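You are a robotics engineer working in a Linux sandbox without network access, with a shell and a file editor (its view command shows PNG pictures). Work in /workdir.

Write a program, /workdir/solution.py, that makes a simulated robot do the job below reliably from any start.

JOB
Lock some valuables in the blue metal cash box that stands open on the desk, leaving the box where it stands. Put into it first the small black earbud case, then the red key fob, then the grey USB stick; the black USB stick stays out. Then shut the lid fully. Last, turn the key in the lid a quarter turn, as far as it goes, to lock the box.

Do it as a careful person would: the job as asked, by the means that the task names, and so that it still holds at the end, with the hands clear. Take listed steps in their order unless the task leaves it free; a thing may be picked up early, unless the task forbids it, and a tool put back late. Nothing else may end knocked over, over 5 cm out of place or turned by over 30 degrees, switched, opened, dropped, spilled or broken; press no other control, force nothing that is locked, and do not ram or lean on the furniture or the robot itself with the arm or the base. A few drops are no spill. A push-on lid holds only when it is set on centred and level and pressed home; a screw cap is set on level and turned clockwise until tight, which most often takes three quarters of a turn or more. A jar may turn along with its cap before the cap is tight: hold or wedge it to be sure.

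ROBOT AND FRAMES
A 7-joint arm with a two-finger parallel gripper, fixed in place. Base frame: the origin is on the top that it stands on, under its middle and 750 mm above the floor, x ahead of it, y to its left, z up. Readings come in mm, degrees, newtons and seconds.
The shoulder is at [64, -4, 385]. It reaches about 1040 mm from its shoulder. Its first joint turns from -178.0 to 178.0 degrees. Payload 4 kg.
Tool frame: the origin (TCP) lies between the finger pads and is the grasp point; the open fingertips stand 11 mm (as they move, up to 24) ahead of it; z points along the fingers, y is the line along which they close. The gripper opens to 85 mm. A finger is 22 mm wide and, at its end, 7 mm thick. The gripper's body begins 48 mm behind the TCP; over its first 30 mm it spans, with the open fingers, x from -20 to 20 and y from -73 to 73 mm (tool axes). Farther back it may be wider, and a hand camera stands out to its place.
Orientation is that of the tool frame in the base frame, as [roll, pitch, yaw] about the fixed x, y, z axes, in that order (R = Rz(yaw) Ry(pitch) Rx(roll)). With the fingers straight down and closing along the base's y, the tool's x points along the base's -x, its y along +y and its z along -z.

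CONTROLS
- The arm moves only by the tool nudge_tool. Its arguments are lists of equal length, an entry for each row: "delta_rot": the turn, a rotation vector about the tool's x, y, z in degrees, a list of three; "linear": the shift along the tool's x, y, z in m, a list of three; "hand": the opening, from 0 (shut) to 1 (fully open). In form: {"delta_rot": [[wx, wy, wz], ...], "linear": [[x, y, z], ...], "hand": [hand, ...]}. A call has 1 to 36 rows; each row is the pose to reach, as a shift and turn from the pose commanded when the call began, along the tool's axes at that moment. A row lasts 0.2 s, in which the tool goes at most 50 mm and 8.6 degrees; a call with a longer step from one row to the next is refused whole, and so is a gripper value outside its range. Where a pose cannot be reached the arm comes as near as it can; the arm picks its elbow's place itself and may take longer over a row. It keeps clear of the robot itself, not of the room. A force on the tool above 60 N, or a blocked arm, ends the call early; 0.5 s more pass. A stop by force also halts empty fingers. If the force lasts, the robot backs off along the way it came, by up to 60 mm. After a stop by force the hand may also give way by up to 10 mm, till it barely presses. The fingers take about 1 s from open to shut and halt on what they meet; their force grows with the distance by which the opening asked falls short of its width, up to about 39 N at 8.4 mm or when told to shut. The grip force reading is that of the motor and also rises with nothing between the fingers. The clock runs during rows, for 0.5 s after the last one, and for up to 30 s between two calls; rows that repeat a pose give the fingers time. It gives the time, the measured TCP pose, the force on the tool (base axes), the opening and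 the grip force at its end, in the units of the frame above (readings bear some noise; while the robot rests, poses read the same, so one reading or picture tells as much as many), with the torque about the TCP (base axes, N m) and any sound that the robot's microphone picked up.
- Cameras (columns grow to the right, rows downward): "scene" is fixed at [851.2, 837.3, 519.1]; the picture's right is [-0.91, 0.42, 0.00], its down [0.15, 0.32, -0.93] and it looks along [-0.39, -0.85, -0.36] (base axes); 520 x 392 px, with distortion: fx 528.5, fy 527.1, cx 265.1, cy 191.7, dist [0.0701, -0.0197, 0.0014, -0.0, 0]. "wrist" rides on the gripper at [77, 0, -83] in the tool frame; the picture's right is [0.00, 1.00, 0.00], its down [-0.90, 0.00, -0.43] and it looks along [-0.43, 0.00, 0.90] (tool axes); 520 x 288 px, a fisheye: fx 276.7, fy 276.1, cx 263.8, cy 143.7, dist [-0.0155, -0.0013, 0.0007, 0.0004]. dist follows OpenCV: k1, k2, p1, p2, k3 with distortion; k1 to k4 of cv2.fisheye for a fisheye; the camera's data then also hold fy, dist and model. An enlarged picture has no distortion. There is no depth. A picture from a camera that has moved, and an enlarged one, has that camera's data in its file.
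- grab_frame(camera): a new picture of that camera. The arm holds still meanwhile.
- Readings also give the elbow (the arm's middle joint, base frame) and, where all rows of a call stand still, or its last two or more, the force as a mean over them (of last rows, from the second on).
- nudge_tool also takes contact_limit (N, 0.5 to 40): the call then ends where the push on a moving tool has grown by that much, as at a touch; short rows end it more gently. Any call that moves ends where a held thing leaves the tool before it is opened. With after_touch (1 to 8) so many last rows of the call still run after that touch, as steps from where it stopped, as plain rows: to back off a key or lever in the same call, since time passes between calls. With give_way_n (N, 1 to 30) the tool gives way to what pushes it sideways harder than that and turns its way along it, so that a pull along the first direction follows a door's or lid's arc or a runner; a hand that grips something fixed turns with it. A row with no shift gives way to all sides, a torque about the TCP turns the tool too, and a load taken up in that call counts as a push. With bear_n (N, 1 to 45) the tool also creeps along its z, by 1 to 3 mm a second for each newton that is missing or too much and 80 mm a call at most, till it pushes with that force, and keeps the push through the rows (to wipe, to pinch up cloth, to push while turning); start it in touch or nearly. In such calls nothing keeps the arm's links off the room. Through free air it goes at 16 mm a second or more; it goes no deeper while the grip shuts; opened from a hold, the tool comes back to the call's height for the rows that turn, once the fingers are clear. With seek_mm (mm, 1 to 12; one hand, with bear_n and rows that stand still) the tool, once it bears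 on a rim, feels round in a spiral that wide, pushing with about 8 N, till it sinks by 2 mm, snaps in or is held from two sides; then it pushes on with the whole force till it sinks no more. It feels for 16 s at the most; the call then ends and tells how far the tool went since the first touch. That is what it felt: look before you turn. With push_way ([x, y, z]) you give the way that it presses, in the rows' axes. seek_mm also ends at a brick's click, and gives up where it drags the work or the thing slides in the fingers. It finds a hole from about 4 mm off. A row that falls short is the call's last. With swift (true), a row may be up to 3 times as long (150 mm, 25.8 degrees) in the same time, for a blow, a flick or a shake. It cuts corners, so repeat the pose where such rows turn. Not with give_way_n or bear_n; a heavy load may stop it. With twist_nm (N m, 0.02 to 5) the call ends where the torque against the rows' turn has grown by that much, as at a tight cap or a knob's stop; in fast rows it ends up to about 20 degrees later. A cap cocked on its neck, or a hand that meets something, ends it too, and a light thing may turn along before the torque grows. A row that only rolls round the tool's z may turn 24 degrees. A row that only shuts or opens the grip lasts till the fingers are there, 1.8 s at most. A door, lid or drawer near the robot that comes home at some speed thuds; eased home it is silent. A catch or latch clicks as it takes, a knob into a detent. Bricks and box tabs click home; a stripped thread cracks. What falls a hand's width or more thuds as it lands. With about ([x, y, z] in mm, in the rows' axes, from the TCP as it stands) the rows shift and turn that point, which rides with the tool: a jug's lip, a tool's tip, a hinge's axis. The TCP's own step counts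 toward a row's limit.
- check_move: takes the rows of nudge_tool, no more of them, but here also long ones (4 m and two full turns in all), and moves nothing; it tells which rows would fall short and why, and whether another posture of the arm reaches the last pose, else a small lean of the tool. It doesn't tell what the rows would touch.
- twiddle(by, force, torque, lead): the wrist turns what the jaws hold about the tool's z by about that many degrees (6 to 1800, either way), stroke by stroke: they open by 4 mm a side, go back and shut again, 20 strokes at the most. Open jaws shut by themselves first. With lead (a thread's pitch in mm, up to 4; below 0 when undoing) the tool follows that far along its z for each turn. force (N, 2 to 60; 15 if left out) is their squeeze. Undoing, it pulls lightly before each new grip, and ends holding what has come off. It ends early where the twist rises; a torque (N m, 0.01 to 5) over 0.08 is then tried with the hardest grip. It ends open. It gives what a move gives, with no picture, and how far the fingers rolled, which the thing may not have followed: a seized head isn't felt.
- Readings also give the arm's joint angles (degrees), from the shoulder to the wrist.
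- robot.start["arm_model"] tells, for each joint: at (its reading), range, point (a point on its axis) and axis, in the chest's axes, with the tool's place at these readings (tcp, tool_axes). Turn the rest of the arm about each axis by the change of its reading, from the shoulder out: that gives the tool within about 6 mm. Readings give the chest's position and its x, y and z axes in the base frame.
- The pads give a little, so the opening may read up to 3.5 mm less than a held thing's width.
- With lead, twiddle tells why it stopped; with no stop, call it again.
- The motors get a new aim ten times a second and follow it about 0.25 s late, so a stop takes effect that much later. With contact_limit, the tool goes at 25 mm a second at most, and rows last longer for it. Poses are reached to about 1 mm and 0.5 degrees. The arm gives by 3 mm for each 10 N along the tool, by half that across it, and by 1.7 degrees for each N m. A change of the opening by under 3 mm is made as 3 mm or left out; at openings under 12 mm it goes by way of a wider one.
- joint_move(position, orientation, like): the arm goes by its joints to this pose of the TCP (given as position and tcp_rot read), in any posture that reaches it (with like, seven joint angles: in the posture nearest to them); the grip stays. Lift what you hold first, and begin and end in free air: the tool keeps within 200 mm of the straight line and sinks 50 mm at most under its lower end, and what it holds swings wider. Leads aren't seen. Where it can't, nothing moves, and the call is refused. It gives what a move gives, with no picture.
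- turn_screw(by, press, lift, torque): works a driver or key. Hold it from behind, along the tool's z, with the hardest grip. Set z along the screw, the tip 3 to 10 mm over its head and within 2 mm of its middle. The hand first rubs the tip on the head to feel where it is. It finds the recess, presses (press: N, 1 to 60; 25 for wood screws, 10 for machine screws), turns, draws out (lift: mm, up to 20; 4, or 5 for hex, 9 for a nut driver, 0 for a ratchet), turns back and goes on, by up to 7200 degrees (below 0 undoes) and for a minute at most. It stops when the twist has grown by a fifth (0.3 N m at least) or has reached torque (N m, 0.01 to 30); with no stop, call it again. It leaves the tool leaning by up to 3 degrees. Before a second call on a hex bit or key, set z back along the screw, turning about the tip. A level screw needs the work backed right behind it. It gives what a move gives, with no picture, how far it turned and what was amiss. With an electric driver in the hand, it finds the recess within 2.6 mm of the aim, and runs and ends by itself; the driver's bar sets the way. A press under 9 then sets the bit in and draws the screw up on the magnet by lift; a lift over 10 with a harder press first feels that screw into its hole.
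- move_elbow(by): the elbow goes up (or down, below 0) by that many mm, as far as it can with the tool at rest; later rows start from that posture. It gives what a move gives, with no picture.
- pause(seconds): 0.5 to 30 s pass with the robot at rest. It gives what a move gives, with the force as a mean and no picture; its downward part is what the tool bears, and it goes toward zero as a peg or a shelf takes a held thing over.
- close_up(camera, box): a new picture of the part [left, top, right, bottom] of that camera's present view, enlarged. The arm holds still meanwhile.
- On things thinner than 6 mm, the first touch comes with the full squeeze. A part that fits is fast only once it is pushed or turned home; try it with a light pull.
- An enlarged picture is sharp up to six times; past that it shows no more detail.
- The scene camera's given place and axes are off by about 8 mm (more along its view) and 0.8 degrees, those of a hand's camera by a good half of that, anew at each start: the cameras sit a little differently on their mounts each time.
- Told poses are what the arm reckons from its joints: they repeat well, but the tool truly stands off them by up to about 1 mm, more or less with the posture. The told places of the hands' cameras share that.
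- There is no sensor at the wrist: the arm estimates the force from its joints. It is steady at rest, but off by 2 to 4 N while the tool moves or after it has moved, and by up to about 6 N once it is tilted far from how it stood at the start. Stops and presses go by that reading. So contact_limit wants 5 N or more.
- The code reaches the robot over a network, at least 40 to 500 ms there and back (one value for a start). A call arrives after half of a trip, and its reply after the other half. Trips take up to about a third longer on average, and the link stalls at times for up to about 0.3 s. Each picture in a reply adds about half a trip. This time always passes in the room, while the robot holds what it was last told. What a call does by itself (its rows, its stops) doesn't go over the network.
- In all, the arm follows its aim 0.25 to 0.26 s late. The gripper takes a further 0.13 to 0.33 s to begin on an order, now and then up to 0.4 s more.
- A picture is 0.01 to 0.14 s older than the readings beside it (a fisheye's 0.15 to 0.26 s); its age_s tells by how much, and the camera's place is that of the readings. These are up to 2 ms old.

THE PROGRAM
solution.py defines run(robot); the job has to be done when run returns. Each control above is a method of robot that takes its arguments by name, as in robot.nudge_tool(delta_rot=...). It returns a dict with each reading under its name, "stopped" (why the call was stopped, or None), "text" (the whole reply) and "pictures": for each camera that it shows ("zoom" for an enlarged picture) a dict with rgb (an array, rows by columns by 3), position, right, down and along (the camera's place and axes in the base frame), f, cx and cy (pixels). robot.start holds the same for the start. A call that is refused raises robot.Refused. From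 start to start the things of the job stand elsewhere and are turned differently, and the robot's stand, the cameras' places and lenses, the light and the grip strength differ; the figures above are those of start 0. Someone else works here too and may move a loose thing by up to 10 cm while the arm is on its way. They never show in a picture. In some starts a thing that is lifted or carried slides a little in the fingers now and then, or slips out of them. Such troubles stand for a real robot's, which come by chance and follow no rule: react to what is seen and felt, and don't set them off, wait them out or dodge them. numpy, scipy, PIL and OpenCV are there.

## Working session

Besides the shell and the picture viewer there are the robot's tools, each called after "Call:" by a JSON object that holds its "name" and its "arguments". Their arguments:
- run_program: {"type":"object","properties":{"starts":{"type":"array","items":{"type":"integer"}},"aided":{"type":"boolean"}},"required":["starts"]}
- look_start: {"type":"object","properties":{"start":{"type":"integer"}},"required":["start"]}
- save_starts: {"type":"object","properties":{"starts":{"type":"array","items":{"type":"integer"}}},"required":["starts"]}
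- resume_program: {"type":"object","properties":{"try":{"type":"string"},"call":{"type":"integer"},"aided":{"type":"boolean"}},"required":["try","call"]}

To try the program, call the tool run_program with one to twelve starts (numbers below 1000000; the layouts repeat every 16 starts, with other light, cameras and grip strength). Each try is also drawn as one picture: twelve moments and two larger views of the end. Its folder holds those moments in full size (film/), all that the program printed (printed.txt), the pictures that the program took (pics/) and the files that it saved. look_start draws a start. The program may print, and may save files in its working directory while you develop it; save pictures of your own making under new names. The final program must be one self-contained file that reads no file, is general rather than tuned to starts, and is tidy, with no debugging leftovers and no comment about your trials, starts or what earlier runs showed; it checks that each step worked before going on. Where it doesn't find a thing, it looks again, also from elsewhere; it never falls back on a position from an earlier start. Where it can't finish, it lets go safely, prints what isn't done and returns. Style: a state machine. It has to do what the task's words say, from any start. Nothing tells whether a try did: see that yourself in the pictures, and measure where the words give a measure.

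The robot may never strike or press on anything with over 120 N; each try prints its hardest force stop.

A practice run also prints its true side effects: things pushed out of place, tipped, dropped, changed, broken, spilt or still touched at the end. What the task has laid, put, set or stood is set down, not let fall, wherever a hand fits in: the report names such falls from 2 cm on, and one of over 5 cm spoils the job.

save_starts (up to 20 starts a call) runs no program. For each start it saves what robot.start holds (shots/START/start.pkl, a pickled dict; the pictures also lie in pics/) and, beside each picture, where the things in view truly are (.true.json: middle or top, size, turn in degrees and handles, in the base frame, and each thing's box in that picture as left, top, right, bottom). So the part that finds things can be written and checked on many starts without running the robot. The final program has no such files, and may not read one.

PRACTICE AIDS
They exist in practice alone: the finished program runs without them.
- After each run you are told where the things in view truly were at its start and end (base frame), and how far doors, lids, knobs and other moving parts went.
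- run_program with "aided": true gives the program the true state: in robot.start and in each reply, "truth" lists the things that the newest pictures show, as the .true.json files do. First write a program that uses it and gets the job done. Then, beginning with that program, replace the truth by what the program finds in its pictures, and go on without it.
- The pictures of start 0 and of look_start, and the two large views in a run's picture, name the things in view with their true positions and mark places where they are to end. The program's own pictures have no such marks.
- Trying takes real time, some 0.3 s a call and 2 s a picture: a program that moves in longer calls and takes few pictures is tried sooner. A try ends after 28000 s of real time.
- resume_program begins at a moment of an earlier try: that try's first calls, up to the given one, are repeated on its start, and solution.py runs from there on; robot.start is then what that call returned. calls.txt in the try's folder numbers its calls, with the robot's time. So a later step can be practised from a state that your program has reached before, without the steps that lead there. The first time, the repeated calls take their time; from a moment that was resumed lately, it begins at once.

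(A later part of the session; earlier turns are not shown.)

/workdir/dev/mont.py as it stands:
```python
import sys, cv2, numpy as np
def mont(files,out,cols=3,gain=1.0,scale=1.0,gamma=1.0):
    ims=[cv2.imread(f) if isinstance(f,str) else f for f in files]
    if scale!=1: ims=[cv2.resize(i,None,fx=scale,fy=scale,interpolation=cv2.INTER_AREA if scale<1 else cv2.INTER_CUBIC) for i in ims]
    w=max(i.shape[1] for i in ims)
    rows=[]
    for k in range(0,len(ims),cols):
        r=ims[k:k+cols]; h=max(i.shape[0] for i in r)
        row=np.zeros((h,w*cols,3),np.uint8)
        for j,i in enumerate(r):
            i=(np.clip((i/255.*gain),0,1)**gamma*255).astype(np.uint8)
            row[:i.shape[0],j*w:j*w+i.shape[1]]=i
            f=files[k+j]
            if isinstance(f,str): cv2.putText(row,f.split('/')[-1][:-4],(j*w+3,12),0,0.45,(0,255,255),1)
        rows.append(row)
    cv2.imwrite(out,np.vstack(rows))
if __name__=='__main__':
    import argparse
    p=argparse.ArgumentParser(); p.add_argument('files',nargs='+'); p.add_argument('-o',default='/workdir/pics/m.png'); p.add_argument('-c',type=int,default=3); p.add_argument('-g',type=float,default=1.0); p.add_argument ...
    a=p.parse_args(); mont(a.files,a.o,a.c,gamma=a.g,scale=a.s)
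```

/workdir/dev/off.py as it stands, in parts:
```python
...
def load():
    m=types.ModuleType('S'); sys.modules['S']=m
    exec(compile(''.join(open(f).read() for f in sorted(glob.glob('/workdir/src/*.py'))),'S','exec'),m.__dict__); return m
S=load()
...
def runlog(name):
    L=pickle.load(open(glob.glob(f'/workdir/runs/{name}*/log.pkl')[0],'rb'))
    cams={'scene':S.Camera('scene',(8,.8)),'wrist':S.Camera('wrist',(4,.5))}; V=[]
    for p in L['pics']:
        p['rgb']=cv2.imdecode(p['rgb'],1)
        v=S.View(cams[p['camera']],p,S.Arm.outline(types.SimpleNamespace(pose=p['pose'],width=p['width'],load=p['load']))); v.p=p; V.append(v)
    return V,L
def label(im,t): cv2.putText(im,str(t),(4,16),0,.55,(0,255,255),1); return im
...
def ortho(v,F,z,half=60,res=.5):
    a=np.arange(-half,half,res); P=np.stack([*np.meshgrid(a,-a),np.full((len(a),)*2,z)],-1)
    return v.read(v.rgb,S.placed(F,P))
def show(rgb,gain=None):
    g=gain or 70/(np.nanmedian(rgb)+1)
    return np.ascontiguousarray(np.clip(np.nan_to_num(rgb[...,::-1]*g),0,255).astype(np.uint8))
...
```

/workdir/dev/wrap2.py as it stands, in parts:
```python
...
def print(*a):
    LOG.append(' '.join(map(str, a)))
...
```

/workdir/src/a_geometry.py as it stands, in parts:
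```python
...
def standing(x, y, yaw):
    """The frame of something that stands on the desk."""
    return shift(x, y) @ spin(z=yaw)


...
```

```bash
cd /workdir && cut -c1-190 runs/016_start0/log.txt | head -150; wc -l runs/016_start*/log.txt
```

```text
SURVEY 0 0.0 [380. 321. 452.] [ 45.  19.   1.  74.  -0.  86. 135.] w 85.2 cpu 0
   search [476.2  84.   42.3] 0.47
   search [475.3  86.5  40.7] 0.37
   fit 9 [479.5  87.9  39.7 100. ] 0.109 ('err', array([-0.3, -1.2, -0.3])) [ 1.7 -0.6 -3.9  0.1  0.2  0.4] [-3.6  3.6 -8.2 -0.7 -0.5 -0.8]
   search [ 540.6 -104.2   -0.3] 0.36
   fit 6 [ 541.1 -111.2   -0.1] 0.039 
   search [441.1 -66.5   0.5] 0.19
   fit 6 [443.1 -62.6   0. ] 0.007 
CALIBRATE 16 20.4 [413.  71. 480.] [ 13.   6.   2.  86.  -0.  87. -84.] w 85.2 cpu 4
   fit 12 [479.7  88.   39.6 100.2] 0.134 ('err', array([-0.1, -1.2, -0.4])) [ 2.7 -2.9 -5.3 -0.1  0.1  0.4] [ -3.4   5.3 -10.6  -0.6  -0.6  -0.7]
   search [ 539.5 -104.     0.1] 0.37
   fit 6 [ 541.2 -111.9   -0.4] 0.031 
   search [439.8 -66.2   0.7] 0.19
   fit 6 [443.8 -62.5  -0.1] 0.007 
   guess [('earbu', array([798.8,  22.5,  18. ])), ('key f', array([706.3, 110. , 126. ])), ('grey ', array([ 178.8, -225. ,  -90. ]))]
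FIND 25 47.5 [475.  88. 230.] [ 12.  29.   1. 104.  -2.  49. -23.] w 85.2 cpu 18
   see the earbud case 0.75 [804.7  25.5  72. ] ('err', array([0.2, 0.8, 1. ]))
   see the key fob 0.77 [706.9 109.9 126. ] ('err', array([1.1, 1.5, 1. ]))
   clutter [(408, -228, 588, -96), (516, -84, 588, -12)]
APPROACH 28 65.4 [748.  34. 302.] [  6.  48.   4.  53.   1.  66. -17.] w 85.2 cpu 20
   see the earbud case 0.64 [803.7  25.5  72. ] ('err', array([ 0.6, -0.1,  1. ]))
   see the key fob 0.51 [704.7 110.5 126. ] ('err', array([-0.6,  0. ,  1. ]))
GRASP 32 76.1 [797.  28. 100.] [ 3. 74.  0. 32.  2. 68. 68.] w 62.4 cpu 22
   MOVED earbud case [805.0, 25.0, 13.0] [799.0, 28.0, 86.0] 0 GRASP 35
CARRY 36 87.0 [797.  27. 101.] [ 3. 74. -0. 32.  2. 68. 68.] w 46.4 cpu 22
     via [758.  54. 125.] 46.4 89.9
     via [697.  80. 147.] 46.4 91.8
     via [603.  84. 124.] 46.4 95.0
     via [503.  81. 111.] 46.4 98.2
   fit 2 [479.6  88.5  39.5 100.1] 0.106 ('err', array([ 0.2, -0.8, -0.5]))
SET_DOWN 42 98.2 [503.  81. 111.] [ 15.  46.   4. 100.   1.  40. -63.] w 46.4 cpu 24 slid [0.4 2.  0.4] 0
   STOP 44 nudge_tool [503.5, 80.9, 32.8] [-1.2, -0.4, 0.8] 46.4 stopped in row 10: the force on the tool changed by as much  None
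CHECK_THING 46 108.7 [503.  81. 111.] [ 15.  46.   4. 100.  -0.  40. -62.] w 56.9 cpu 24
   fit 2 [479.9  88.2  39.6 100.3] 0.205 ('err', array([ 0.1, -1.2, -0.4]))
   see the earbud case 0.61 [504.9  79.2 132. ] ('err', array([-1.1, -1.6,  3. ]))
FIND 52 117.5 [526. 115. 222.] [  19.   42.    5.   81.   -0.   70. -165.] w 84.8 cpu 24
   see the key fob 0.81 [706.2 109.  126. ] ('err', array([1.5, 0.4, 1. ]))
   see the black USB stick 0.25 [507.7 104.6 156. ] 
   clutter [(408, -228, 588, -96), (516, -84, 588, -12)]
APPROACH 55 125.6 [660. 136. 302.] [ 19.  40.   4.  70.   8.  62. -51.] w 84.8 cpu 26
   see the key fob 0.80 [704.2 109.  126. ] ('err', array([ 0.3, -1.2,  1. ]))
GRASP 58 131.9 [706. 109. 100.] [ 10.  65.   2.  54.  -2.  61. -63.] w 42.4 cpu 27
   MOVED key fob [704.0, 109.0, 6.0] [706.0, 109.0, 81.0] 0 GRASP 61
CARRY 62 142.5 [706. 109. 101.] [ 10.  65.   2.  54.  -2.  61. -62.] w 28.1 cpu 27
     via [664.  36. 142.] 28.1 145.5
     via [437.  52. 111.] 28.1 149.4
   fit 2 [479.3  87.8  39.5 100.1] 0.128 ('err', array([-0.6, -1.1, -0.5]))
SET_DOWN 66 149.4 [437.  52. 111.] [  7.  39.  -1. 119.   2.  22.  30.] w 28.1 cpu 28 slid [-0.1  0.2  0.3] 0
   STOP 68 nudge_tool [437.0, 52.5, 32.7] [-1.7, 0.1, -0.1] 28.1 stopped in row 9: the force on the tool changed by as much a None
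CHECK_THING 70 159.8 [435.  53. 111.] [  8.  39.  -1. 120.   3.  21.  29.] w 37.6 cpu 28
   fit 2 [479.5  88.3  39.6 100.1] 0.206 ('err', array([-0.1, -0.9, -0.4]))
   see the key fob 0.53 [440.5  49.3  42. ] ('err', array([ 0.2, -3.7,  2. ]))
   see the earbud case 0.58 [501.5  76.3 114. ] ('err', array([ -1.2,   2.9, -15. ]))
FIND 75 165.2 [452.  42. 222.] [-11.  24. -10. 119. -14.  33.  72.] w 85.2 cpu 28
   see the grey USB stick 0.68 [ 181.7 -223.5  -90. ] ('err', array([1.5, 1.7, 0. ]))
   see the black USB stick 0.67 [ 221.7 -223.5  -90. ] ('err', array([1.5, 1.7, 0. ]))
   clutter [(408, -228, 588, -96), (516, -84, 588, -12)]
APPROACH 83 186.6 [ 228. -206.  302.] [ -33.    7.    6.  122.   12.   58. -129.] w 85.2 cpu 31
   see the grey USB stick 0.70 [ 180.7 -222.5  -90. ] ('err', array([0.5, 0.7, 0. ]))
   see the black USB stick 0.66 [ 220.7 -222.5  -90. ] ('err', array([0.5, 0.7, 0. ]))
GRASP 89 206.8 [ 197. -224.  101.] [-42.  38.   9. 135.  14.  16. 125.] w 32.4 cpu 32
   MOVED USB stick [180.0, -222.0, 4.0] [165.0, -222.0, 4.0] 90 GRASP 91
   STOP 91 nudge_tool [180.8, -221.6, 30.8] [-0.4, -0.6, 1.2] 0.0 stopped in row 2: the held thing left the tool; the commande None
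FIND 93 218.1 [ 198. -223.  102.] [-42.  38.   8. 134.  16.  16. 123.] w 31.9 cpu 32
   see the grey USB stick 0.66 [ 164.4 -222.5  -84. ] ('err', array([ 0.4, -0.6, -0. ]))
   see the black USB stick 0.66 [ 220.7 -222.5  -90. ] ('err', array([0.5, 0.7, 0. ]))
   clutter [(408, -228, 588, -96), (516, -84, 588, -12)]
APPROACH 98 225.4 [ 129. -214.  302.] [-92.  -6.  -1. 135. -17.  50.  92.] w 85.2 cpu 34
   see the grey USB stick 0.71 [ 165.4 -222.5  -84. ] ('err', array([ 0.5,  0.4, -0. ]))
   see the black USB stick 0.65 [ 220.4 -223.5  -90. ] ('err', array([1.5, 0.4, 0. ]))
GRASP 103 235.1 [ 181. -220.  102.] [-42.  38.  11. 138.  17.  12. 130.] w 31.9 cpu 35
   MOVED USB stick [165.0, -222.0, 4.0] [151.0, -224.0, 4.0] 90 GRASP 105
   STOP 105 nudge_tool [167.2, -223.1, 30.5] [-0.4, 0.3, -1.0] 0.0 stopped in row 1: the held thing left the tool; the commande None
FIND 107 246.1 [ 180. -220.  102.] [-42.  38.  10. 138.  19.  12. 127.] w 31.9 cpu 35
   see the grey USB stick 0.71 [ 149.1 -224.   -84. ] ('err', array([-0. ,  0.1, -0. ]))
   see the black USB stick 0.69 [ 220.3 -222.5  -90. ] ('err', array([0.5, 0.3, 0. ]))
   clutter [(408, -228, 588, -96), (516, -84, 588, -12)]
APPROACH 114 266.9 [ 216. -208.  302.] [ -32.    7.   10.  123.   12.   59. -130.] w 85.2 cpu 37
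   see the grey USB stick 0.75 [ 149.1 -225.   -84. ] ('err', array([ 1.,  0., -0.]))
   see the black USB stick 0.70 [ 221.1 -224.   -90. ] ('err', array([2. , 1.1, 0. ]))
GRASP 121 288.3 [ 164. -222.  102.] [-43.  38.  12. 140.  16.  10. 134.] w 31.9 cpu 39
   MOVED USB stick [149.0, -224.0, 4.0] [135.0, -226.0, 4.0] 90 GRASP 123
FIND 125 300.4 [ 164. -222.  102.] [-44.  38.  12. 140.  18.  10. 131.] w 31.9 cpu 39
   see the grey USB stick 0.70 [ 135.8 -226.4  -84. ] ('err', array([ 0.5,  0.7, -1. ]))
   see the black USB stick 0.69 [ 220.3 -223.5  -90. ] ('err', array([1.5, 0.3, 0. ]))
   clutter [(408, -228, 588, -96), (516, -84, 588, -12)]
APPROACH 132 319.6 [ 200. -210.  302.] [ -34.    5.    9.  124.   12.   58. -128.] w 84.8 cpu 41
   see the grey USB stick 0.74 [ 135.8 -226.4  -84. ] ('err', array([ 0.5,  0.7, -1. ]))
   see the black USB stick 0.66 [ 221.8 -223.4  -90. ] ('err', array([1.4, 1.8, 0. ]))
GRASP 138 339.5 [ 151. -225.  102.] [-49.  38.   8. 141.  38.  10. 113.] w 32.4 cpu 42
   MOVED USB stick [135.0, -226.0, 4.0] [120.0, -227.0, 4.0] 90 GRASP 140
   STOP 140 nudge_tool [135.2, -226.3, 30.9] [0.4, -0.4, 0.8] 0.0 stopped in row 1: the held thing left the tool; the commande None
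FIND 142 350.8 [ 151. -225.  102.] [-50.  38.   7. 141.  40.  10. 111.] w 31.9 cpu 42
   see the grey USB stick 0.72 [ 121.  -227.9  -84. ] ('err', array([ 1. ,  0.9, -1. ]))
   see the black USB stick 0.67 [ 220.3 -223.5  -90. ] ('err', array([1.5, 0.3, 0. ]))
   clutter [(408, -228, 588, -96), (516, -84, 588, -12)]
APPROACH 148 368.0 [ 186. -212.  302.] [ -39.    4.    6.  126.   13.   57. -126.] w 85.2 cpu 43
   see the grey USB stick 0.75 [ 121.  -227.9  -84. ] ('err', array([ 1. ,  0.9, -1. ]))
   see the black USB stick 0.67 [ 222.  -223.9  -90. ] ('err', array([1.9, 2. , 0. ]))
GRASP 154 387.0 [ 136. -226.  101.] [-51.  38.   9. 142.  41.   8. 114.] w 31.6 cpu 44
   MOVED USB stick [120.0, -227.0, 4.0] [104.0, -229.0, 4.0] 90 GRASP 156
   STOP 156 nudge_tool [121.3, -227.9, 30.6] [0.0, 1.6, -0.1] 0.0 stopped in row 2: the held thing left the tool; the commande None
FIND 158 397.7 [ 136. -226.  101.] [-51.  38.   9. 142.  40.   8. 114.] w 31.9 cpu 44
   see the grey USB stick 0.71 [ 103.2 -229.4  -84. ] ('err', array([ 0.6,  1.2, -1. ]))
   see the black USB stick 0.66 [ 221.7 -222.   -90. ] ('err', array([0. , 1.7, 0. ]))
   clutter [(408, -228, 588, -96), (516, -84, 588, -12)]
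APPROACH 164 414.4 [ 163. -197.  302.] [ -41.   -3.    3.  132.   16.   54. -109.] w 85.2 cpu 46
   see the grey USB stick 0.75 [ 103.2 -229.4  -84. ] ('err', array([ 0.6,  1.2, -1. ]))
GRASP 168 421.9 [ 136. -226.   95.] [ -36.   42.   19.  138.   19.   12. -142.] w 70.3 cpu 47
   MOVED USB stick [102.0, -229.0, 4.0] [128.0, -227.0, 75.0] 90 GRASP 171
CARRY 172 432.3 [ 136. -226.   95.] [ -37.   42.   18.  139.   21.   12. -143.] w 55.9 cpu 47
     via [ 134. -219.  216.] 55.9 439.4
     via [ 111. -157.  339.] 55.9 442.5
     via [ 223. -192.  402.] 55.9 445.7
     via [ 320. -178.  504.] 55.9 448.8
     via [394. -93. 491.] 55.9 452.6
     via [444.  10. 463.] 55.9 456.4
     via [510.  80. 275.] 55.9 460.2
     via [505. 118. 135.] 29.2 463.3
   STOP 180 joint_move [504.9, 118.0, 135.1] [-0.7, 2.0, -1.3] 29.2 the held thing left the tool; the commanded pose is now the  thud
FIND 181 464.6 [506. 118. 135.] [ -8.  43. -16. 109. -14.  27.  87.] w 0.0 cpu 51
   see the grey USB stick 0.25 [498.2 171.3 -78. ] ('err', array([  16.3,   -0.3, -172. ]))
   see the black USB stick 0.64 [499.7 155.  -84. ] ('err', array([-377. ,  279.7,    6. ]))
   clutter [(408, -228, 588, -96), (516, -84, 588, -12)]
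   see the grey USB stick 0.09 [508.8 153.5 -66. ] ('err', array([  -2.1,   -9.7, -160. ]))
   see the black USB stick 0.57 [499.9 153.5 -84. ] ('err', array([-375.5,  279.9,    6. ]))
   clutter [(408, -228, 588, -96), (516, -84, 588, -12)]
   see the grey USB stick 0.07 [497.7 155.1 -72. ] ('err', array([   0.2,    1.3, -166. ]))
   see the black USB stick 0.58 [499.2 155.1 -90. ] ('err', array([-377.1,  279.2,    0. ]))
   clutter [(408, -228, 588, -96), (516, -84, 588, -12)]
   see the grey USB stick 0.25 [498.3 172.1 -78. ] ('err', array([  17.1,   -0.5, -172. ]))
   see the black USB stick 0.58 [499.8 154.3 -84. ] ('err', array([-376.3,  279.8,    6. ]))
   clutter [(408, -228, 588, -96), (516, -84, 588, -12)]
   see the grey USB stick 0.32 [496.2 153.9 -96. ] ('err', array([ -0.9,   2.9, 170. ]))
   see the black USB stick 0.28 [515.4 155.3 -84. ] ('err', array([-377.3,  295.4,    6. ]))
   clutter [(408, -228, 588, -96), (516, -84, 588, -12)]
   see the grey USB stick 0.23 [ 499.9  155.5 -102. ] ('err', array([  0.5,  -0.9, 164. ]))
   see the black USB stick 0.34 [501.4 155.5 -90. ] ('err', array([-377.5,  281.4,    0. ]))
   clutter [(408, -228, 588, -96), (516, -84, 588, -12)]
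   see the grey USB stick 0.24 [497.7 171.3 -78. ] ('err', array([  16.3,    0.2, -172. ]))
   see the black USB stick 0.56 [499.2 155.  -84. ] ('err', array([-377. ,  279.2,    6. ]))
   clutter [(408, -228, 588, -96), (516, -84, 588, -12)]
   see the grey USB stick 0.00  
   clutter [(408, -228, 588, -96), (516, -84, 588, -12)]
   see the grey USB stick 0.53 [497.6 157.2 -84. ] ('err', array([   2.3,    1.2, -178. ]))
   clutter [(408, -228, 588, -96), (516, -84, 588, -12)]
CHECK_THING 207 536.6 [614.  43. 306.] [  4.  39.   1.  69.  -2.  73. -46.] w 85.2 cpu 68
   fit 2 [479.8  88.3  39.6 100.2] 0.192 ('err', array([ 0.2, -1. , -0.4]))
   see the grey USB stick 0.01 [499.8 155.3 -72. ] ('err', array([   0.3,   -0.8, -166. ]))
   see the earbud case 0.59 [505.8  79.3 138. ] ('err', array([-1.5, -2.4,  9. ]))
  402 runs/016_start0/log.txt
  132 runs/016_start1/log.txt
  534 total
```

```bash
cd /workdir && cut -c1-170 runs/016_start1/log.txt | grep -v clutter | head -130; python3 - <<'E'
import pickle
s=pickle.load(open('shots/0/start.pkl','rb'))
print(s['arm_model'])
E
```

```text
SURVEY 0 0.0 [ 295. -233.  400.] [ -40.    4.    5.  103.   -0.   73. -135.] w 85.1 cpu 0
   search [385.   73.6 168.1] 0.46
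   search [ 391.2   81.9 -193.9] 0.41
   fit 9 [ 390.    88.5 -191.1  100.2] 0.129 ('err', array([ 1.1, -0.3, -0.1])) [-2.1 -2.7  9.7 -0.4 -0.2 -0.1] [ -2.1   4.9 -10.3  -0.3  -0.3  -0.3]
   search [ 539.5 -104.9  180.4] 0.32
   fit 5 [ 536.5 -109.2  360.2] 0.031 
   search [436.  -72.5   1. ] 0.14
   fit 6 [437.9 -58.5  -0.2] 0.011 
CALIBRATE 16 24.4 [411.  79. 480.] [ 9.  6. -4. 86.  0. 87. 85.] w 85.1 cpu 4
   fit 12 [390.3  88.6 168.8 100.2] 0.147 ('err', array([ 0.8, -0.5, -0.2])) [-1.1 -3.1  9.7 -0.5 -0.4 -0. ] [-2.3  9.5 -9.8 -0.  -0.3 -0.3]
   search [ 539.8 -104.6  180.1] 0.32
   fit 5 [ 537.3 -109.3  360.1] 0.028 
   search [435.6 -73.1   1.1] 0.14
   fit 6 [437.5 -59.1  -0.2] 0.010 
   guess [('earbu', array([697.5,   5.9,  60. ])), ('key f', array([615. , 163.4,  90. ])), ('grey ', array([ 180. , -224.1,  -90. ]))]
FIND 25 52.0 [365. 136. 222.] [  43.   21.   10.  123.   15.   39. -108.] w 85.1 cpu 18
   see the earbud case 0.65 [701.9  10.4  90. ] ('err', array([0.4, 1.1, 0. ]))
   see the key fob 0.76 [614.5 161.5  84. ] ('err', array([ 0.4,  0.5, -2. ]))
APPROACH 28 70.2 [658.  41. 302.] [ 12.  38.   5.  73.   8.  61. -53.] w 85.1 cpu 21
   see the earbud case 0.67 [703.9  11.4  84. ] ('err', array([ 1.4, -0.9, -6. ]))
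GRASP 32 84.4 [703.  10.  99.] [ 0. 63. -1. 58.  1. 58. 88.] w 62.5 cpu 23
   MOVED earbud case [704.0, 10.0, 13.0] [702.0, 9.0, 88.0] 0 GRASP 35
CARRY 36 95.8 [702.  10.  99.] [ 0. 63. -2. 58.  2. 58. 88.] w 46.8 cpu 23
     via [633.  65. 120.] 46.8 98.8
     via [540.  95. 141.] 46.8 100.7
     via [381. 112. 109.] 46.8 102.4
   fit 2 [390.   88.2 168.7  99.8] 0.094 ('err', array([ 1. ,  0. , -0.3]))
SET_DOWN 41 102.4 [381. 112. 109.] [ 18.  37.  -1. 127.   2.  16.  64.] w 46.8 cpu 24 slid [-1.8  0.5 -0.4] 0
   STOP 43 nudge_tool [380.8, 111.5, 30.2] [0.4, 2.1, 1.2] 46.8 stopped in row 9: the force on the tool changed by as much a None
CHECK_THING 45 112.7 [381. 112. 108.] [ 18.  37.  -2. 127.   4.  16.  62.] w 57.2 cpu 24
   fit 2 [390.1  88.6 168.9 100.1] 0.195 ('err', array([ 1. , -0.4, -0.1]))
   see the earbud case 0.62 [379.1 111.6  96. ] ('err', array([ 1.4,  2. , 11. ]))
FIND 51 124.0 [346. 120. 222.] [ 45.  16.  12. 133.  18.  29. -84.] w 85.1 cpu 25
   see the key fob 0.78 [616. 163.  84.] ('err', array([ 2. , -0.9, -2. ]))
APPROACH 54 128.6 [563. 175. 301.] [ 26.  28.   4.  90.   8.  51. -43.] w 85.1 cpu 27
   see the key fob 0.74 [615. 162.  84.] ('err', array([ 1.,  0., -2.]))
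GRASP 57 137.5 [616. 163. 101.] [  18.   56.    3.   77.   -3.   48. -110.] w 42.5 cpu 28
   MOVED key fob [615.0, 161.0, 6.0] [615.0, 161.0, 81.0] 0 GRASP 60
CARRY 61 148.3 [616. 163. 101.] [  18.   56.    3.   77.   -3.   48. -110.] w 28.1 cpu 28
     via [513.  76. 139.] 28.1 152.9
     via [445.  78. 111.] 28.1 154.5
   fit 2 [389.7  88.  168.8 100.6] 0.111 ('err', array([ 1.3,  0.3, -0.2]))
SET_DOWN 65 154.5 [445.  78. 111.] [ 11.  40.  -0. 117.   0.  24. -22.] w 28.1 cpu 28 slid [ 2.1 -0.5  0.2] 0
   STOP 67 nudge_tool [445.7, 77.8, 32.7] [0.0, 1.7, 1.9] 28.1 stopped in row 9: the force on the tool changed by as much a None
CHECK_THING 69 165.0 [445.  78. 111.] [ 11.  40.   0. 117.  -0.  23. -22.] w 38.0 cpu 28
   fit 2 [390.2  88.6 168.9 100. ] 0.163 ('err', array([ 0.9, -0.4, -0.1]))
   see the key fob 0.52 [447.2  82.6 168. ] ('err', array([ 0.5, -3.6, -1. ]))
   see the earbud case 0.66 [382.2 111.6  72. ] ('err', array([  1.7,  -1.1, -13. ]))
FIND 75 175.6 [425. 129. 222.] [  27.   32.    5.  102.    4.   58. -156.] w 85.1 cpu 29
   see the grey USB stick 0.67 [ 178.5 -222.6  -90. ] ('err', array([ 0.6, -1.5,  0. ]))
   see the black USB stick 0.64 [ 218.5 -221.1  -90. ] ('err', array([-0.9, -1.5,  0. ]))
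APPROACH 82 192.0 [ 233. -215.  302.] [ -33.   10.    9.  119.   10.   60. -135.] w 85.1 cpu 32
   see the grey USB stick 0.72 [ 180.5 -222.6  -90. ] ('err', array([0.6, 0.5, 0. ]))
   see the black USB stick 0.65 [ 220.5 -223.6  -90. ] ('err', array([1.6, 0.5, 0. ]))
GRASP 89 214.0 [ 194. -223.  102.] [-41.  38.   9. 135.  13.  16. 127.] w 31.7 cpu 33
   MOVED USB stick [180.0, -222.0, 4.0] [163.0, -222.0, 4.0] 90 GRASP 91
   STOP 91 nudge_tool [180.8, -222.0, 30.7] [0.9, 1.8, 3.3] 0.0 stopped in row 2: the held thing left the tool; the commande None
FIND 93 225.5 [ 194. -223.  101.] [-42.  38.   8. 135.  15.  16. 124.] w 32.0 cpu 33
   see the grey USB stick 0.70 [ 161.3 -222.6  -90. ] ('err', array([ 0.6, -0.7, -1. ]))
   see the black USB stick 0.67 [ 219.  -221.1  -90. ] ('err', array([-0.9, -1. ,  0. ]))
APPROACH 98 233.2 [ 128. -214.  302.] [-92.  -6.  -2. 135. -17.  50.  92.] w 85.1 cpu 35
   see the grey USB stick 0.75 [ 162.3 -223.6  -90. ] ('err', array([ 1.6,  0.2, -1. ]))
   see the black USB stick 0.69 [ 220.3 -223.6  -90. ] ('err', array([1.6, 0.3, 0. ]))
GRASP 103 243.3 [ 177. -223.  102.] [-44.  38.  10. 137.  15.  13. 127.] w 31.7 cpu 36
   MOVED USB stick [162.0, -222.0, 4.0] [146.0, -223.0, 4.0] 90 GRASP 105
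   STOP 105 nudge_tool [162.7, -223.1, 31.1] [0.0, 1.0, 2.6] 0.0 stopped in row 4: the held thing left the tool; the commande None
FIND 107 254.9 [ 177. -223.  101.] [-44.  38.   9. 137.  18.  13. 124.] w 32.0 cpu 36
   see the grey USB stick 0.69 [ 146.  -222.1  -78. ] ('err', array([-0.9,  0.1,  1. ]))
   see the black USB stick 0.63 [ 220.  -222.1  -90. ] ('err', array([0.1, 0. , 0. ]))
APPROACH 113 273.7 [ 215. -214.  302.] [ -33.    8.   10.  121.   11.   59. -132.] w 85.1 cpu 38
   see the grey USB stick 0.71 [ 146.  -223.1  -78. ] ('err', array([ 0.1, -0.1,  1. ]))
   see the black USB stick 0.62 [ 221.  -223.1  -90. ] ('err', array([1.1, 1. , 0. ]))
GRASP 120 295.1 [ 162. -219.  102.] [-44.  38.  10. 141.  37.   9. 118.] w 32.4 cpu 40
   MOVED USB stick [146.0, -223.0, 4.0] [125.0, -228.0, 4.0] 90 GRASP 122
   STOP 122 nudge_tool [145.7, -222.9, 28.5] [0.5, 1.8, 2.1] 0.0 stopped in row 2: the held thing left the tool; the commande None
   MOVED USB stick [125.0, -228.0, 4.0] [115.0, -230.0, 4.0] 90 GRASP 123
FIND 124 306.6 [ 162. -219.  102.] [-45.  38.   9. 141.  39.   9. 116.] w 32.0 cpu 40
   see the grey USB stick 0.63 [ 114.9 -230.5  -72. ] ('err', array([ 0.5, -0.3,  3. ]))
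   see the black USB stick 0.64 [ 220.  -221.6  -90. ] ('err', array([-0.4,  0. ,  0. ]))
APPROACH 130 324.3 [ 195. -203.  302.] [ -34.    3.    8.  126.   14.   57. -124.] w 85.1 cpu 42
   see the grey USB stick 0.66 [ 114.9 -229.5  -72. ] ('err', array([-0.5, -0. ,  3. ]))
   see the black USB stick 0.72 [ 220.9 -221.5  -90. ] ('err', array([-0.5,  0.9,  0. ]))
GRASP 134 332.1 [ 148. -228.   97.] [ -38.   42.   15.  135.   20.   18. -133.] w 70.4 cpu 43
   MOVED USB stick [115.0, -230.0, 4.0] [102.0, -218.0, 4.0] 90 GRASP 136
FIND 138 345.1 [ 149. -227.   98.] [ -37.   42.   16.  135.   17.   18. -130.] w 70.7 cpu 43
   see the grey USB stick 0.70 [ 100.  -216.2  -66. ] ('err', array([-1.1, -0.6,  2. ]))
   see the black USB stick 0.65 [ 220.  -222.1  -90. ] ('err', array([0.1, 0. , 0. ]))
APPROACH 142 350.6 [ 156. -196.  302.] [ -36.   -4.    9.  134.   17.   53. -107.] w 85.1 cpu 45
   see the grey USB stick 0.74 [ 101.  -216.2  -66. ] ('err', array([-0.7,  0.3,  2. ]))
GRASP 146 359.0 [ 126. -213.   99.] [ -44.   40.   14.  142.   35.    9. -136.] w 70.4 cpu 46
   MOVED USB stick [101.0, -217.0, 4.0] [90.0, -204.0, 4.0] 90 GRASP 148
   STOP 148 nudge_tool [105.2, -212.3, 31.9] [-0.2, 2.6, 4.6] 0.0 stopped in row 4: the held thing left the tool; the commande None
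FIND 150 371.1 [ 125. -214.   99.] [ -45.   40.   13.  142.   34.   10. -135.] w 70.0 cpu 46
   see the grey USB stick 0.69 [  87.7 -202.9  -60. ] ('err', array([ 0.1, -1.5,  1. ]))
   see the black USB stick 0.65 [ 219.6 -222.1  -90. ] ('err', array([ 0.1, -0.4,  0. ]))
APPROACH 155 377.9 [ 150. -194.  302.] [ -42.   -2.    5.  132.   15.   55. -118.] w 84.8 cpu 48
   see the grey USB stick 0.74 [  88.7 -201.9  -60. ] ('err', array([-0.3, -0.2,  1. ]))
   see the black USB stick 0.25 [ 111.7 -234.9  132. ] ('err', array([  12.9, -108.3, -138. ]))
GRASP 160 387.4 [ 117. -204.  101.] [ -49.   40.    7.  140.   34.   16. -130.] w 70.0 cpu 49
   MOVED USB stick [89.0, -202.0, 4.0] [69.0, -176.0, 4.0] 90 GRASP 162
FIND 164 399.4 [ 116. -204.  101.] [ -50.   40.    7.  140.   35.   17. -131.] w 70.4 cpu 49
   see the grey USB stick 0.65 [  68.  -175.2  -60. ] ('err', array([-1.2, -0.4, -3. ]))
   see the black USB stick 0.63 [ 220.6 -221.1  -90. ] ('err', array([-0.9,  0.6,  0. ]))
APPROACH 168 405.1 [ 141. -192.  302.] [ -52.   -1.   -2.  131.   14.   57. -128.] w 85.1 cpu 51
FIND 173 424.9 [  15. -185.  302.] [-117.   -2.    3.  132.  -12.   59.  137.] w 85.1 cpu 51
   see the grey USB stick 0.65 [  68.  -176.7  -60. ] ('err', array([ 0. , -1.2, -3. ]))
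   see the black USB stick 0.67 [ 220.6 -222.6  -90. ] ('err', array([0.6, 0.6, 0. ]))
APPROACH 175 425.8 [  15. -185.  302.] [-117.   -2.    3.  132.  -12.   59.  137.] w 85.1 cpu 53
   REFUSED 178 joint_move it found no way there; nothing moved
FIND 181 448.2 [ 121. -185.  302.] [ -62.   -0.   -6.  130.   11.   59. -140.] w 85.1 cpu 53
   see the grey USB stick 0.64 [  69.4 -176.7  -60. ] ('err', array([ 0.8,  0. , -3. ]))
   see the black USB stick 0.63 [ 220.6 -222.6  -90. ] ('err', array([0.6, 0.6, 0. ]))
APPROACH 183 449.5 [ 120. -185.  302.] [ -63.   -0.   -6.  130.   11.   59. -140.] w 85.1 cpu 55
FIND 188 469.6 [  17. -186.  302.] [-114.   -2.    6.  132.  -11.   59.  136.] w 85.1 cpu 55
   see the grey USB stick 0.66 [  68.  -175.2  -54. ] ('err', array([-1.2, -0.4,  3. ]))
   see the black USB stick 0.67 [ 219.1 -222.6  -90. ] ('err', array([ 0.6, -0.9,  0. ]))
APPROACH 190 470.8 [  17. -186.  302.] [-114.   -2.    6.  132.  -11.   59.  136.] w 85.1 cpu 57
Stopped at FIND: it failed again and again.
GIVE_UP 194 490.1 [ 121. -185.  302.] [ -62.   -1.   -5.  131.   11.   59. -139.] w 85.1 cpu 57
Not done: put in the grey USB stick, shut the lid, turn the key
{'at': [45.37, 19.3, 0.74, 74.33, -0.29, 86.33, 135.34], 'range': [[-175.0, 175.0], [-126.0, 126.0], [-175.0, 175.0], [2.0, 145.0], [-175.0, 175.0], [-117.0, 117.0], [-175.0, 175.0]], 'point': [[60.0, 0.0, -128.3], [63.8, -3.8, 0.0], [117.2, 41.2, 198.6], [161.6, 95.2, 397.1], [305.1, 246.0, 383.9], [380.2, 320.4, 377.2], [380.1, 320.7, 209.8]], 'axis': [[0.0, 0.0, 1.0], [-0.7116, 0.7026, 0.0], [-0.2322, -0.2352, -0.9438], [-0.703, 0.7112, -0.0043], [-0.71, -0.7014, 0.0632], [-0.7027, 0.7115, 0.0007], [-0.0001, -0.0011, 1.0]], 'slides': [False, False, False, False, False, False, False], 'tcp': [380.1, 320.8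, 67.7], 'tool_axes': [[-1.0, 0.0003, -0.0001], [0.0003, 1.0, 0.0011], [0.0001, 0.0011, -1.0]]}
```

View /workdir/runs/016_start0/film.png

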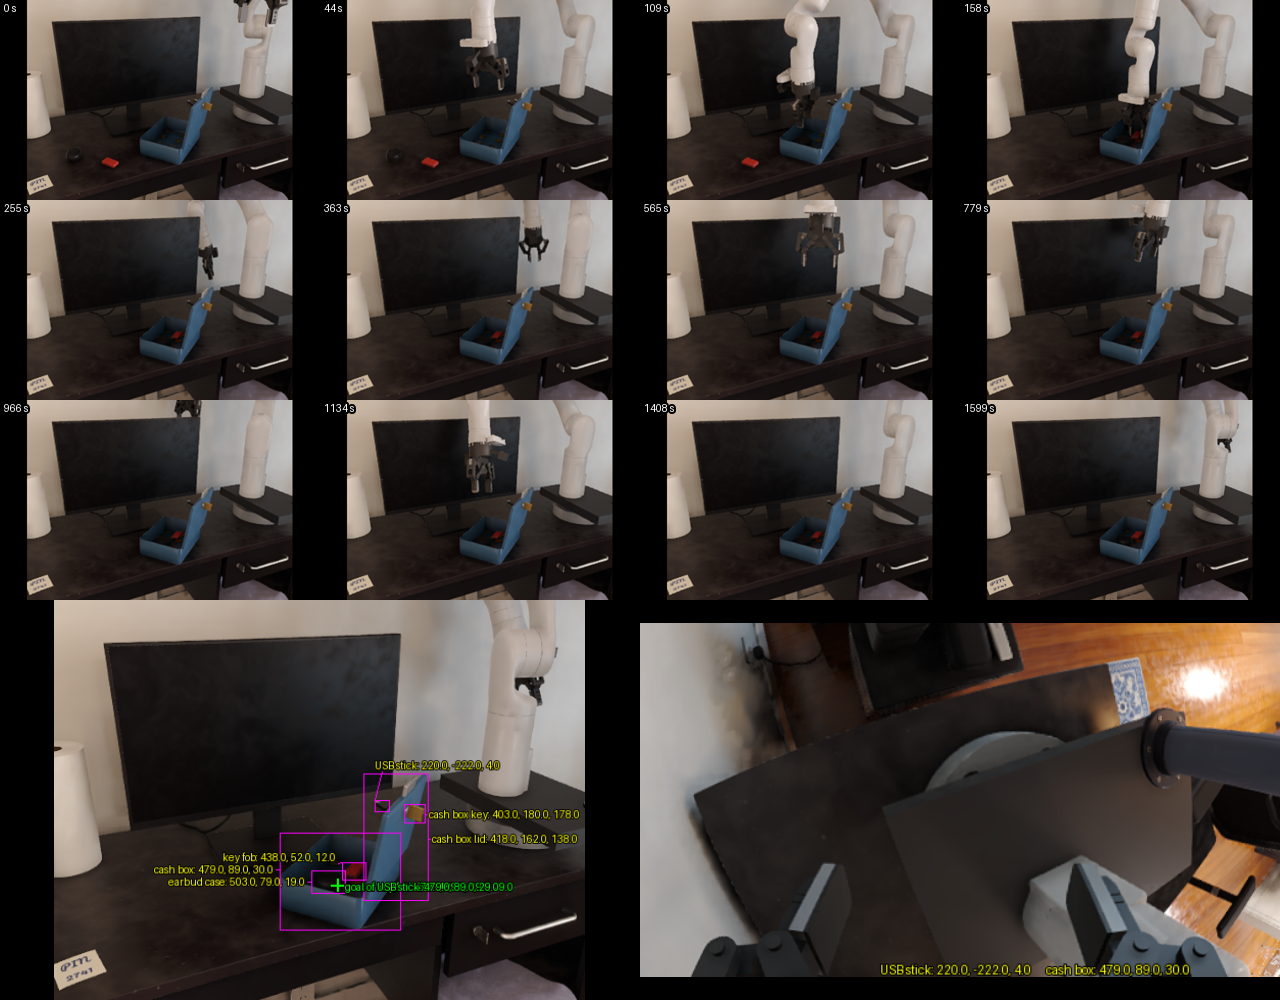

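```bash
cd /workdir && cat dev/off.py
```

```text
import sys,glob,pickle,json,numpy as np,cv2,types
np.set_printoptions(precision=1,suppress=True,linewidth=170)
def load():
    m=types.ModuleType('S'); sys.modules['S']=m
    exec(compile(''.join(open(f).read() for f in sorted(glob.glob('/workdir/src/*.py'))),'S','exec'),m.__dict__); return m
S=load()
ROOM={4:(-45,(320,-440)),8:(-90,(-135,-537)),11:(-90,(-35,-537)),9:(0,(487,-135)),12:(0,(487,-135)),13:(0,(487,-135))}
def room(s):
    yaw,c=ROOM.get(s%16,(0,(537,-135))); return S.standing(*c,yaw)@S.shift(-537,135)
def layout(s):
    T={}
    for k in range(s%16,76,16):
        for f in glob.glob(f'/workdir/shots/{k}/pics/*.true.json'):
            for t in json.load(open(f))['things']: T.setdefault(t['name'],t)
    return T
def tframe(t): return S.standing(*t['centre'][:2],t['yaw'])
def undist(p):
    K=np.array([[p['f'],0,p['cx']],[0,p.get('fy',p['f']),p['cy']],[0,0,1]]); q=dict(p); h,w=p['rgb'].shape[:2]
    if p['model']=='fisheye':
        N=np.array([[190,0,260],[0,190,h/2],[0,0,1.]]); m=cv2.fisheye.initUndistortRectifyMap(K,np.array(p['dist']),np.eye(3),N,(w,h),cv2.CV_32FC1)
    else:
        N=np.array([[p['f'],0,p['cx']],[0,p['f'],p['cy']],[0,0,1.]]); m=cv2.initUndistortRectifyMap(K,np.array(p['dist']),np.eye(3),N,(w,h),cv2.CV_32FC1)
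    q.update(rgb=cv2.remap(p['rgb'],*m,cv2.INTER_LINEAR,borderMode=cv2.BORDER_REPLICATE),f=N[0,0],cx=N[0,2],cy=N[1,2]); return q
def err(F,G,period=360):
    d=S.spot_of(np.linalg.inv(G)@F); d[2]=S.wrapped(d[2],period); return d
def draw(v,blocks,col=(0,255,255),im=None):
    if im is None: im=np.ascontiguousarray((255*((v.p['rgb'] if hasattr(v,'p') else np.nan_to_num(v.rgb))[...,::-1]/255)**.7*(.6+.4*np.isfinite(v.rgb))).astype(np.uint8))
    for b in blocks:
        l=v.local(v.silhouette(b,int(np.sum(np.subtract(b.high,b.low))/2))[0])
        for p in v.pixels(l[l[:,2]>5]): cv2.circle(im,(int(np.clip(p[0],-9,999)*16),int(np.clip(p[1],-9,999)*16)),4,col,-1,cv2.LINE_AA,4)
    return im
def runlog(name):
    L=pickle.load(open(glob.glob(f'/workdir/runs/{name}*/log.pkl')[0],'rb'))
    cams={'scene':S.Camera('scene',(8,.8)),'wrist':S.Camera('wrist',(4,.5))}; V=[]
    for p in L['pics']:
        p['rgb']=cv2.imdecode(p['rgb'],1)
        v=S.View(cams[p['camera']],p,S.Arm.outline(types.SimpleNamespace(pose=p['pose'],width=p['width'],load=p['load']))); v.p=p; V.append(v)
    return V,L
def label(im,t): cv2.putText(im,str(t),(4,16),0,.55,(0,255,255),1); return im
from mont import mont

RUNS=[d.split('/')[-2] for d in sorted(glob.glob('/workdir/runs/*/log.pkl'))]
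def calibrated(name):
    V,L=runlog(name)
    W=[v for v in V if v.p['tag'] in('SURVEY','CALIBRATE')]; T=tframe(W[-1].p['T']['cash box'])
    cams=sorted({v.camera for v in W},key=lambda c:c.name)
    val,q=S.fit(W,S.box_shape,S.BLUE,np.r_[S.spot_of(T),100],(50,50,20,3),(12,7,4,2.5,2.5),cams)
    return V,L,val
GOOD=[r for r in RUNS if r not in ('014_start1','014_start2','014_start5')]
def truth(v,n):
    t=v.p['T'][n]; return S.shift(z=t['foot_top_z'][0])@S.standing(*t['centre'][:2],t['yaw']+90*(n in('USB stick','black')))
def ortho(v,F,z,half=60,res=.5):
    a=np.arange(-half,half,res); P=np.stack([*np.meshgrid(a,-a),np.full((len(a),)*2,z)],-1)
    return v.read(v.rgb,S.placed(F,P))
def show(rgb,gain=None):
    g=gain or 70/(np.nanmedian(rgb)+1)
    return np.ascontiguousarray(np.clip(np.nan_to_num(rgb[...,::-1]*g),0,255).astype(np.uint8))
def true_room(name,val):
    R=room(int(name.split('start')[1])); rm=S.Room(); rm.box=S.standing(*val[:3]); rm.monitor=R@S.shift(537,-109); rm.desk=R@S.shift(445,-65); return rm
UNIQ=[r for r in GOOD if r not in('014_start4','014_start8','014_start9')]
```

```bash
cd /workdir/dev && cat > t20.py <<'E'
from off import *
V,L=runlog('016_start0')
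cams={v.camera.name:v.camera for v in V}
cams['wrist'].error=np.array([2.7,-2.9,-5.3,-.1,.1,.4])
W=[v for v in V if 181<v.p['n']<225 and v.p['camera']=='wrist']
ims=[]
F=S.standing(499.7,155,0)
for v in W[:20]:
    o=ortho(v,F,9,60,.5)
    if np.isfinite(o).mean()>.3: ims.append(label(show(o),(v.p['n'],v.p['tag'][:5])))
mont(ims[:15],5)
E
python3 t20.py; cat mont.py
```

```text
import sys, cv2, numpy as np
def mont(files,out,cols=3,gain=1.0,scale=1.0,gamma=1.0):
    ims=[cv2.imread(f) if isinstance(f,str) else f for f in files]
    if scale!=1: ims=[cv2.resize(i,None,fx=scale,fy=scale,interpolation=cv2.INTER_AREA if scale<1 else cv2.INTER_CUBIC) for i in ims]
    w=max(i.shape[1] for i in ims)
    rows=[]
    for k in range(0,len(ims),cols):
        r=ims[k:k+cols]; h=max(i.shape[0] for i in r)
        row=np.zeros((h,w*cols,3),np.uint8)
        for j,i in enumerate(r):
            i=(np.clip((i/255.*gain),0,1)**gamma*255).astype(np.uint8)
            row[:i.shape[0],j*w:j*w+i.shape[1]]=i
            f=files[k+j]
            if isinstance(f,str): cv2.putText(row,f.split('/')[-1][:-4],(j*w+3,12),0,0.45,(0,255,255),1)
        rows.append(row)
    cv2.imwrite(out,np.vstack(rows))
if __name__=='__main__':
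    import argparse
    p=argparse.ArgumentParser(); p.add_argument('files',nargs='+'); p.add_argument('-o',default='/workdir/pics/m.png'); p.add_argument('-c',type=int,default=3); p.add_argument('-g',type=float,default=1.0); p.add_argument('-s',type=float,default=1.0)
    a=p.parse_args(); mont(a.files,a.o,a.c,gamma=a.g,scale=a.s)Traceback (most recent call last):
  File "/workdir/dev/t20.py", line 11, in <module>
    mont(ims[:15],5)
    ~~~~^^^^^^^^^^^^
  File "/workdir/dev/mont.py", line 16, in mont
    cv2.imwrite(out,np.vstack(rows))
    ~~~~~~~~~~~^^^^^^^^^^^^^^^^^^^^^
cv2.error: OpenCV(4.12.0) :-1: error: (-5:Bad argument) in function 'imwrite'
> Overload resolution failed:
>  - Expected 'filename' to be a str or path-like object
>  - Expected 'filename' to be a str or path-like object
```

View /workdir/pics/m.png

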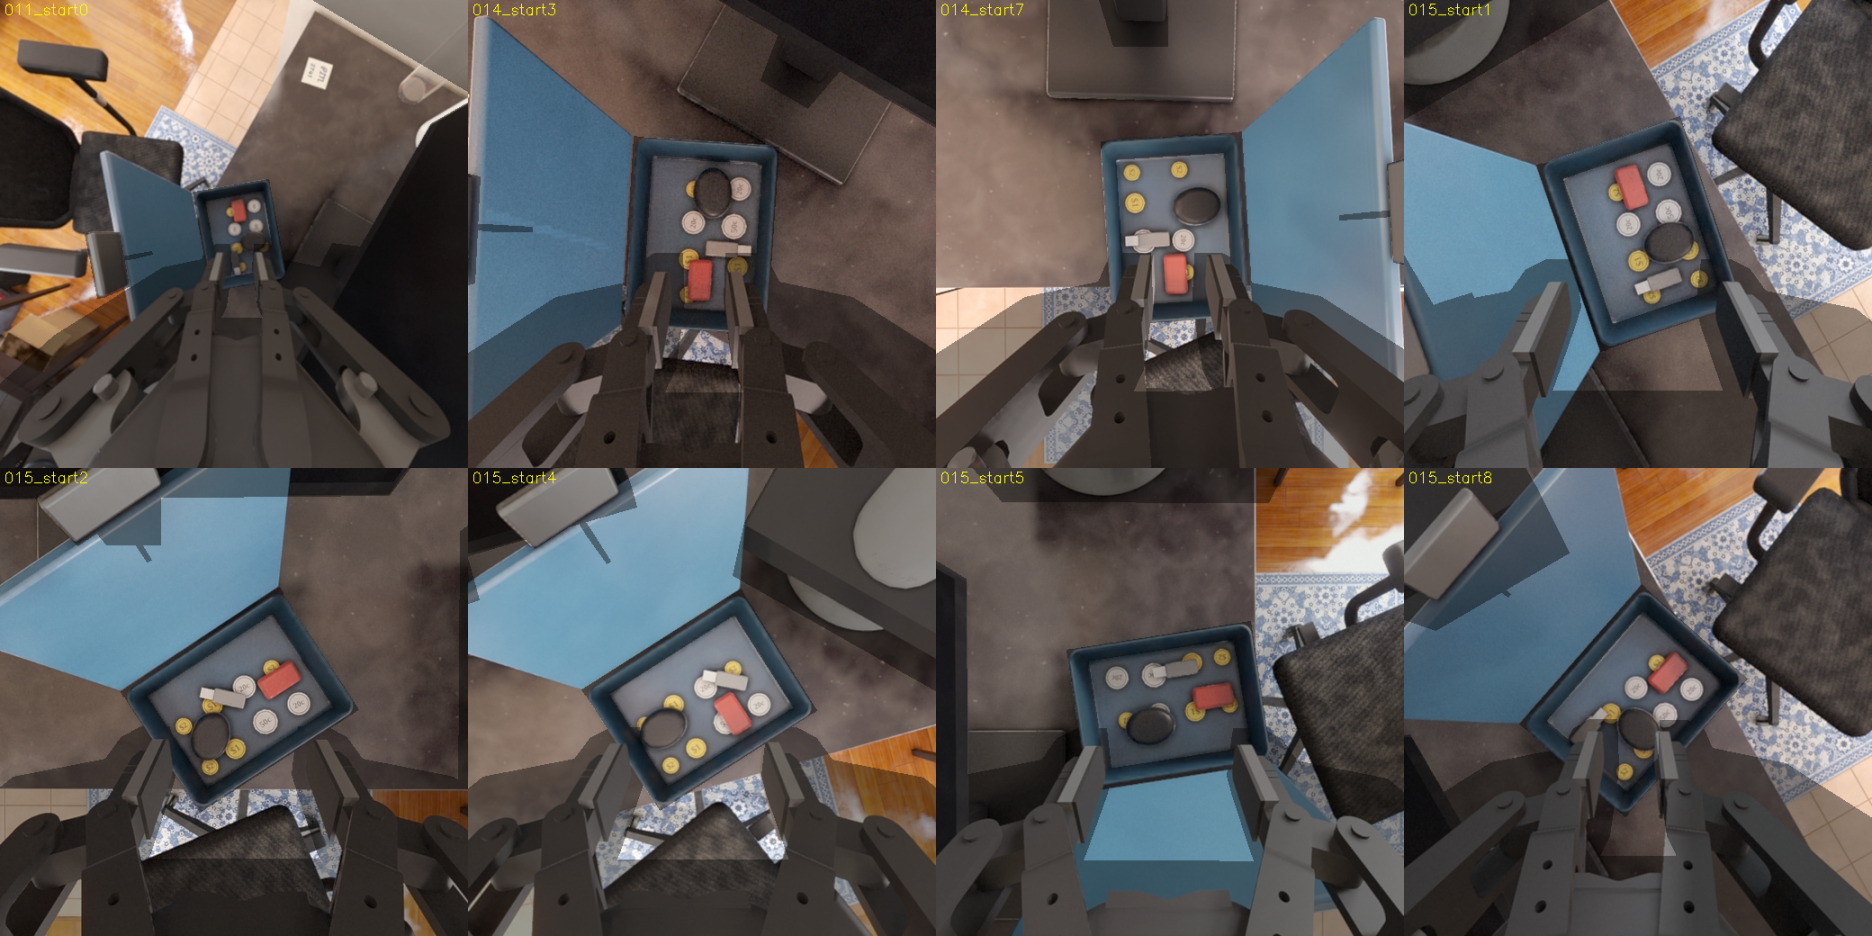

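```bash
cd /workdir/dev && sed -i "s#mont(ims\[:15\],5)#mont(ims[:15],'/workdir/pics/m.png',5)#" t20.py && python3 t20.py
```

```text
(no output)
```

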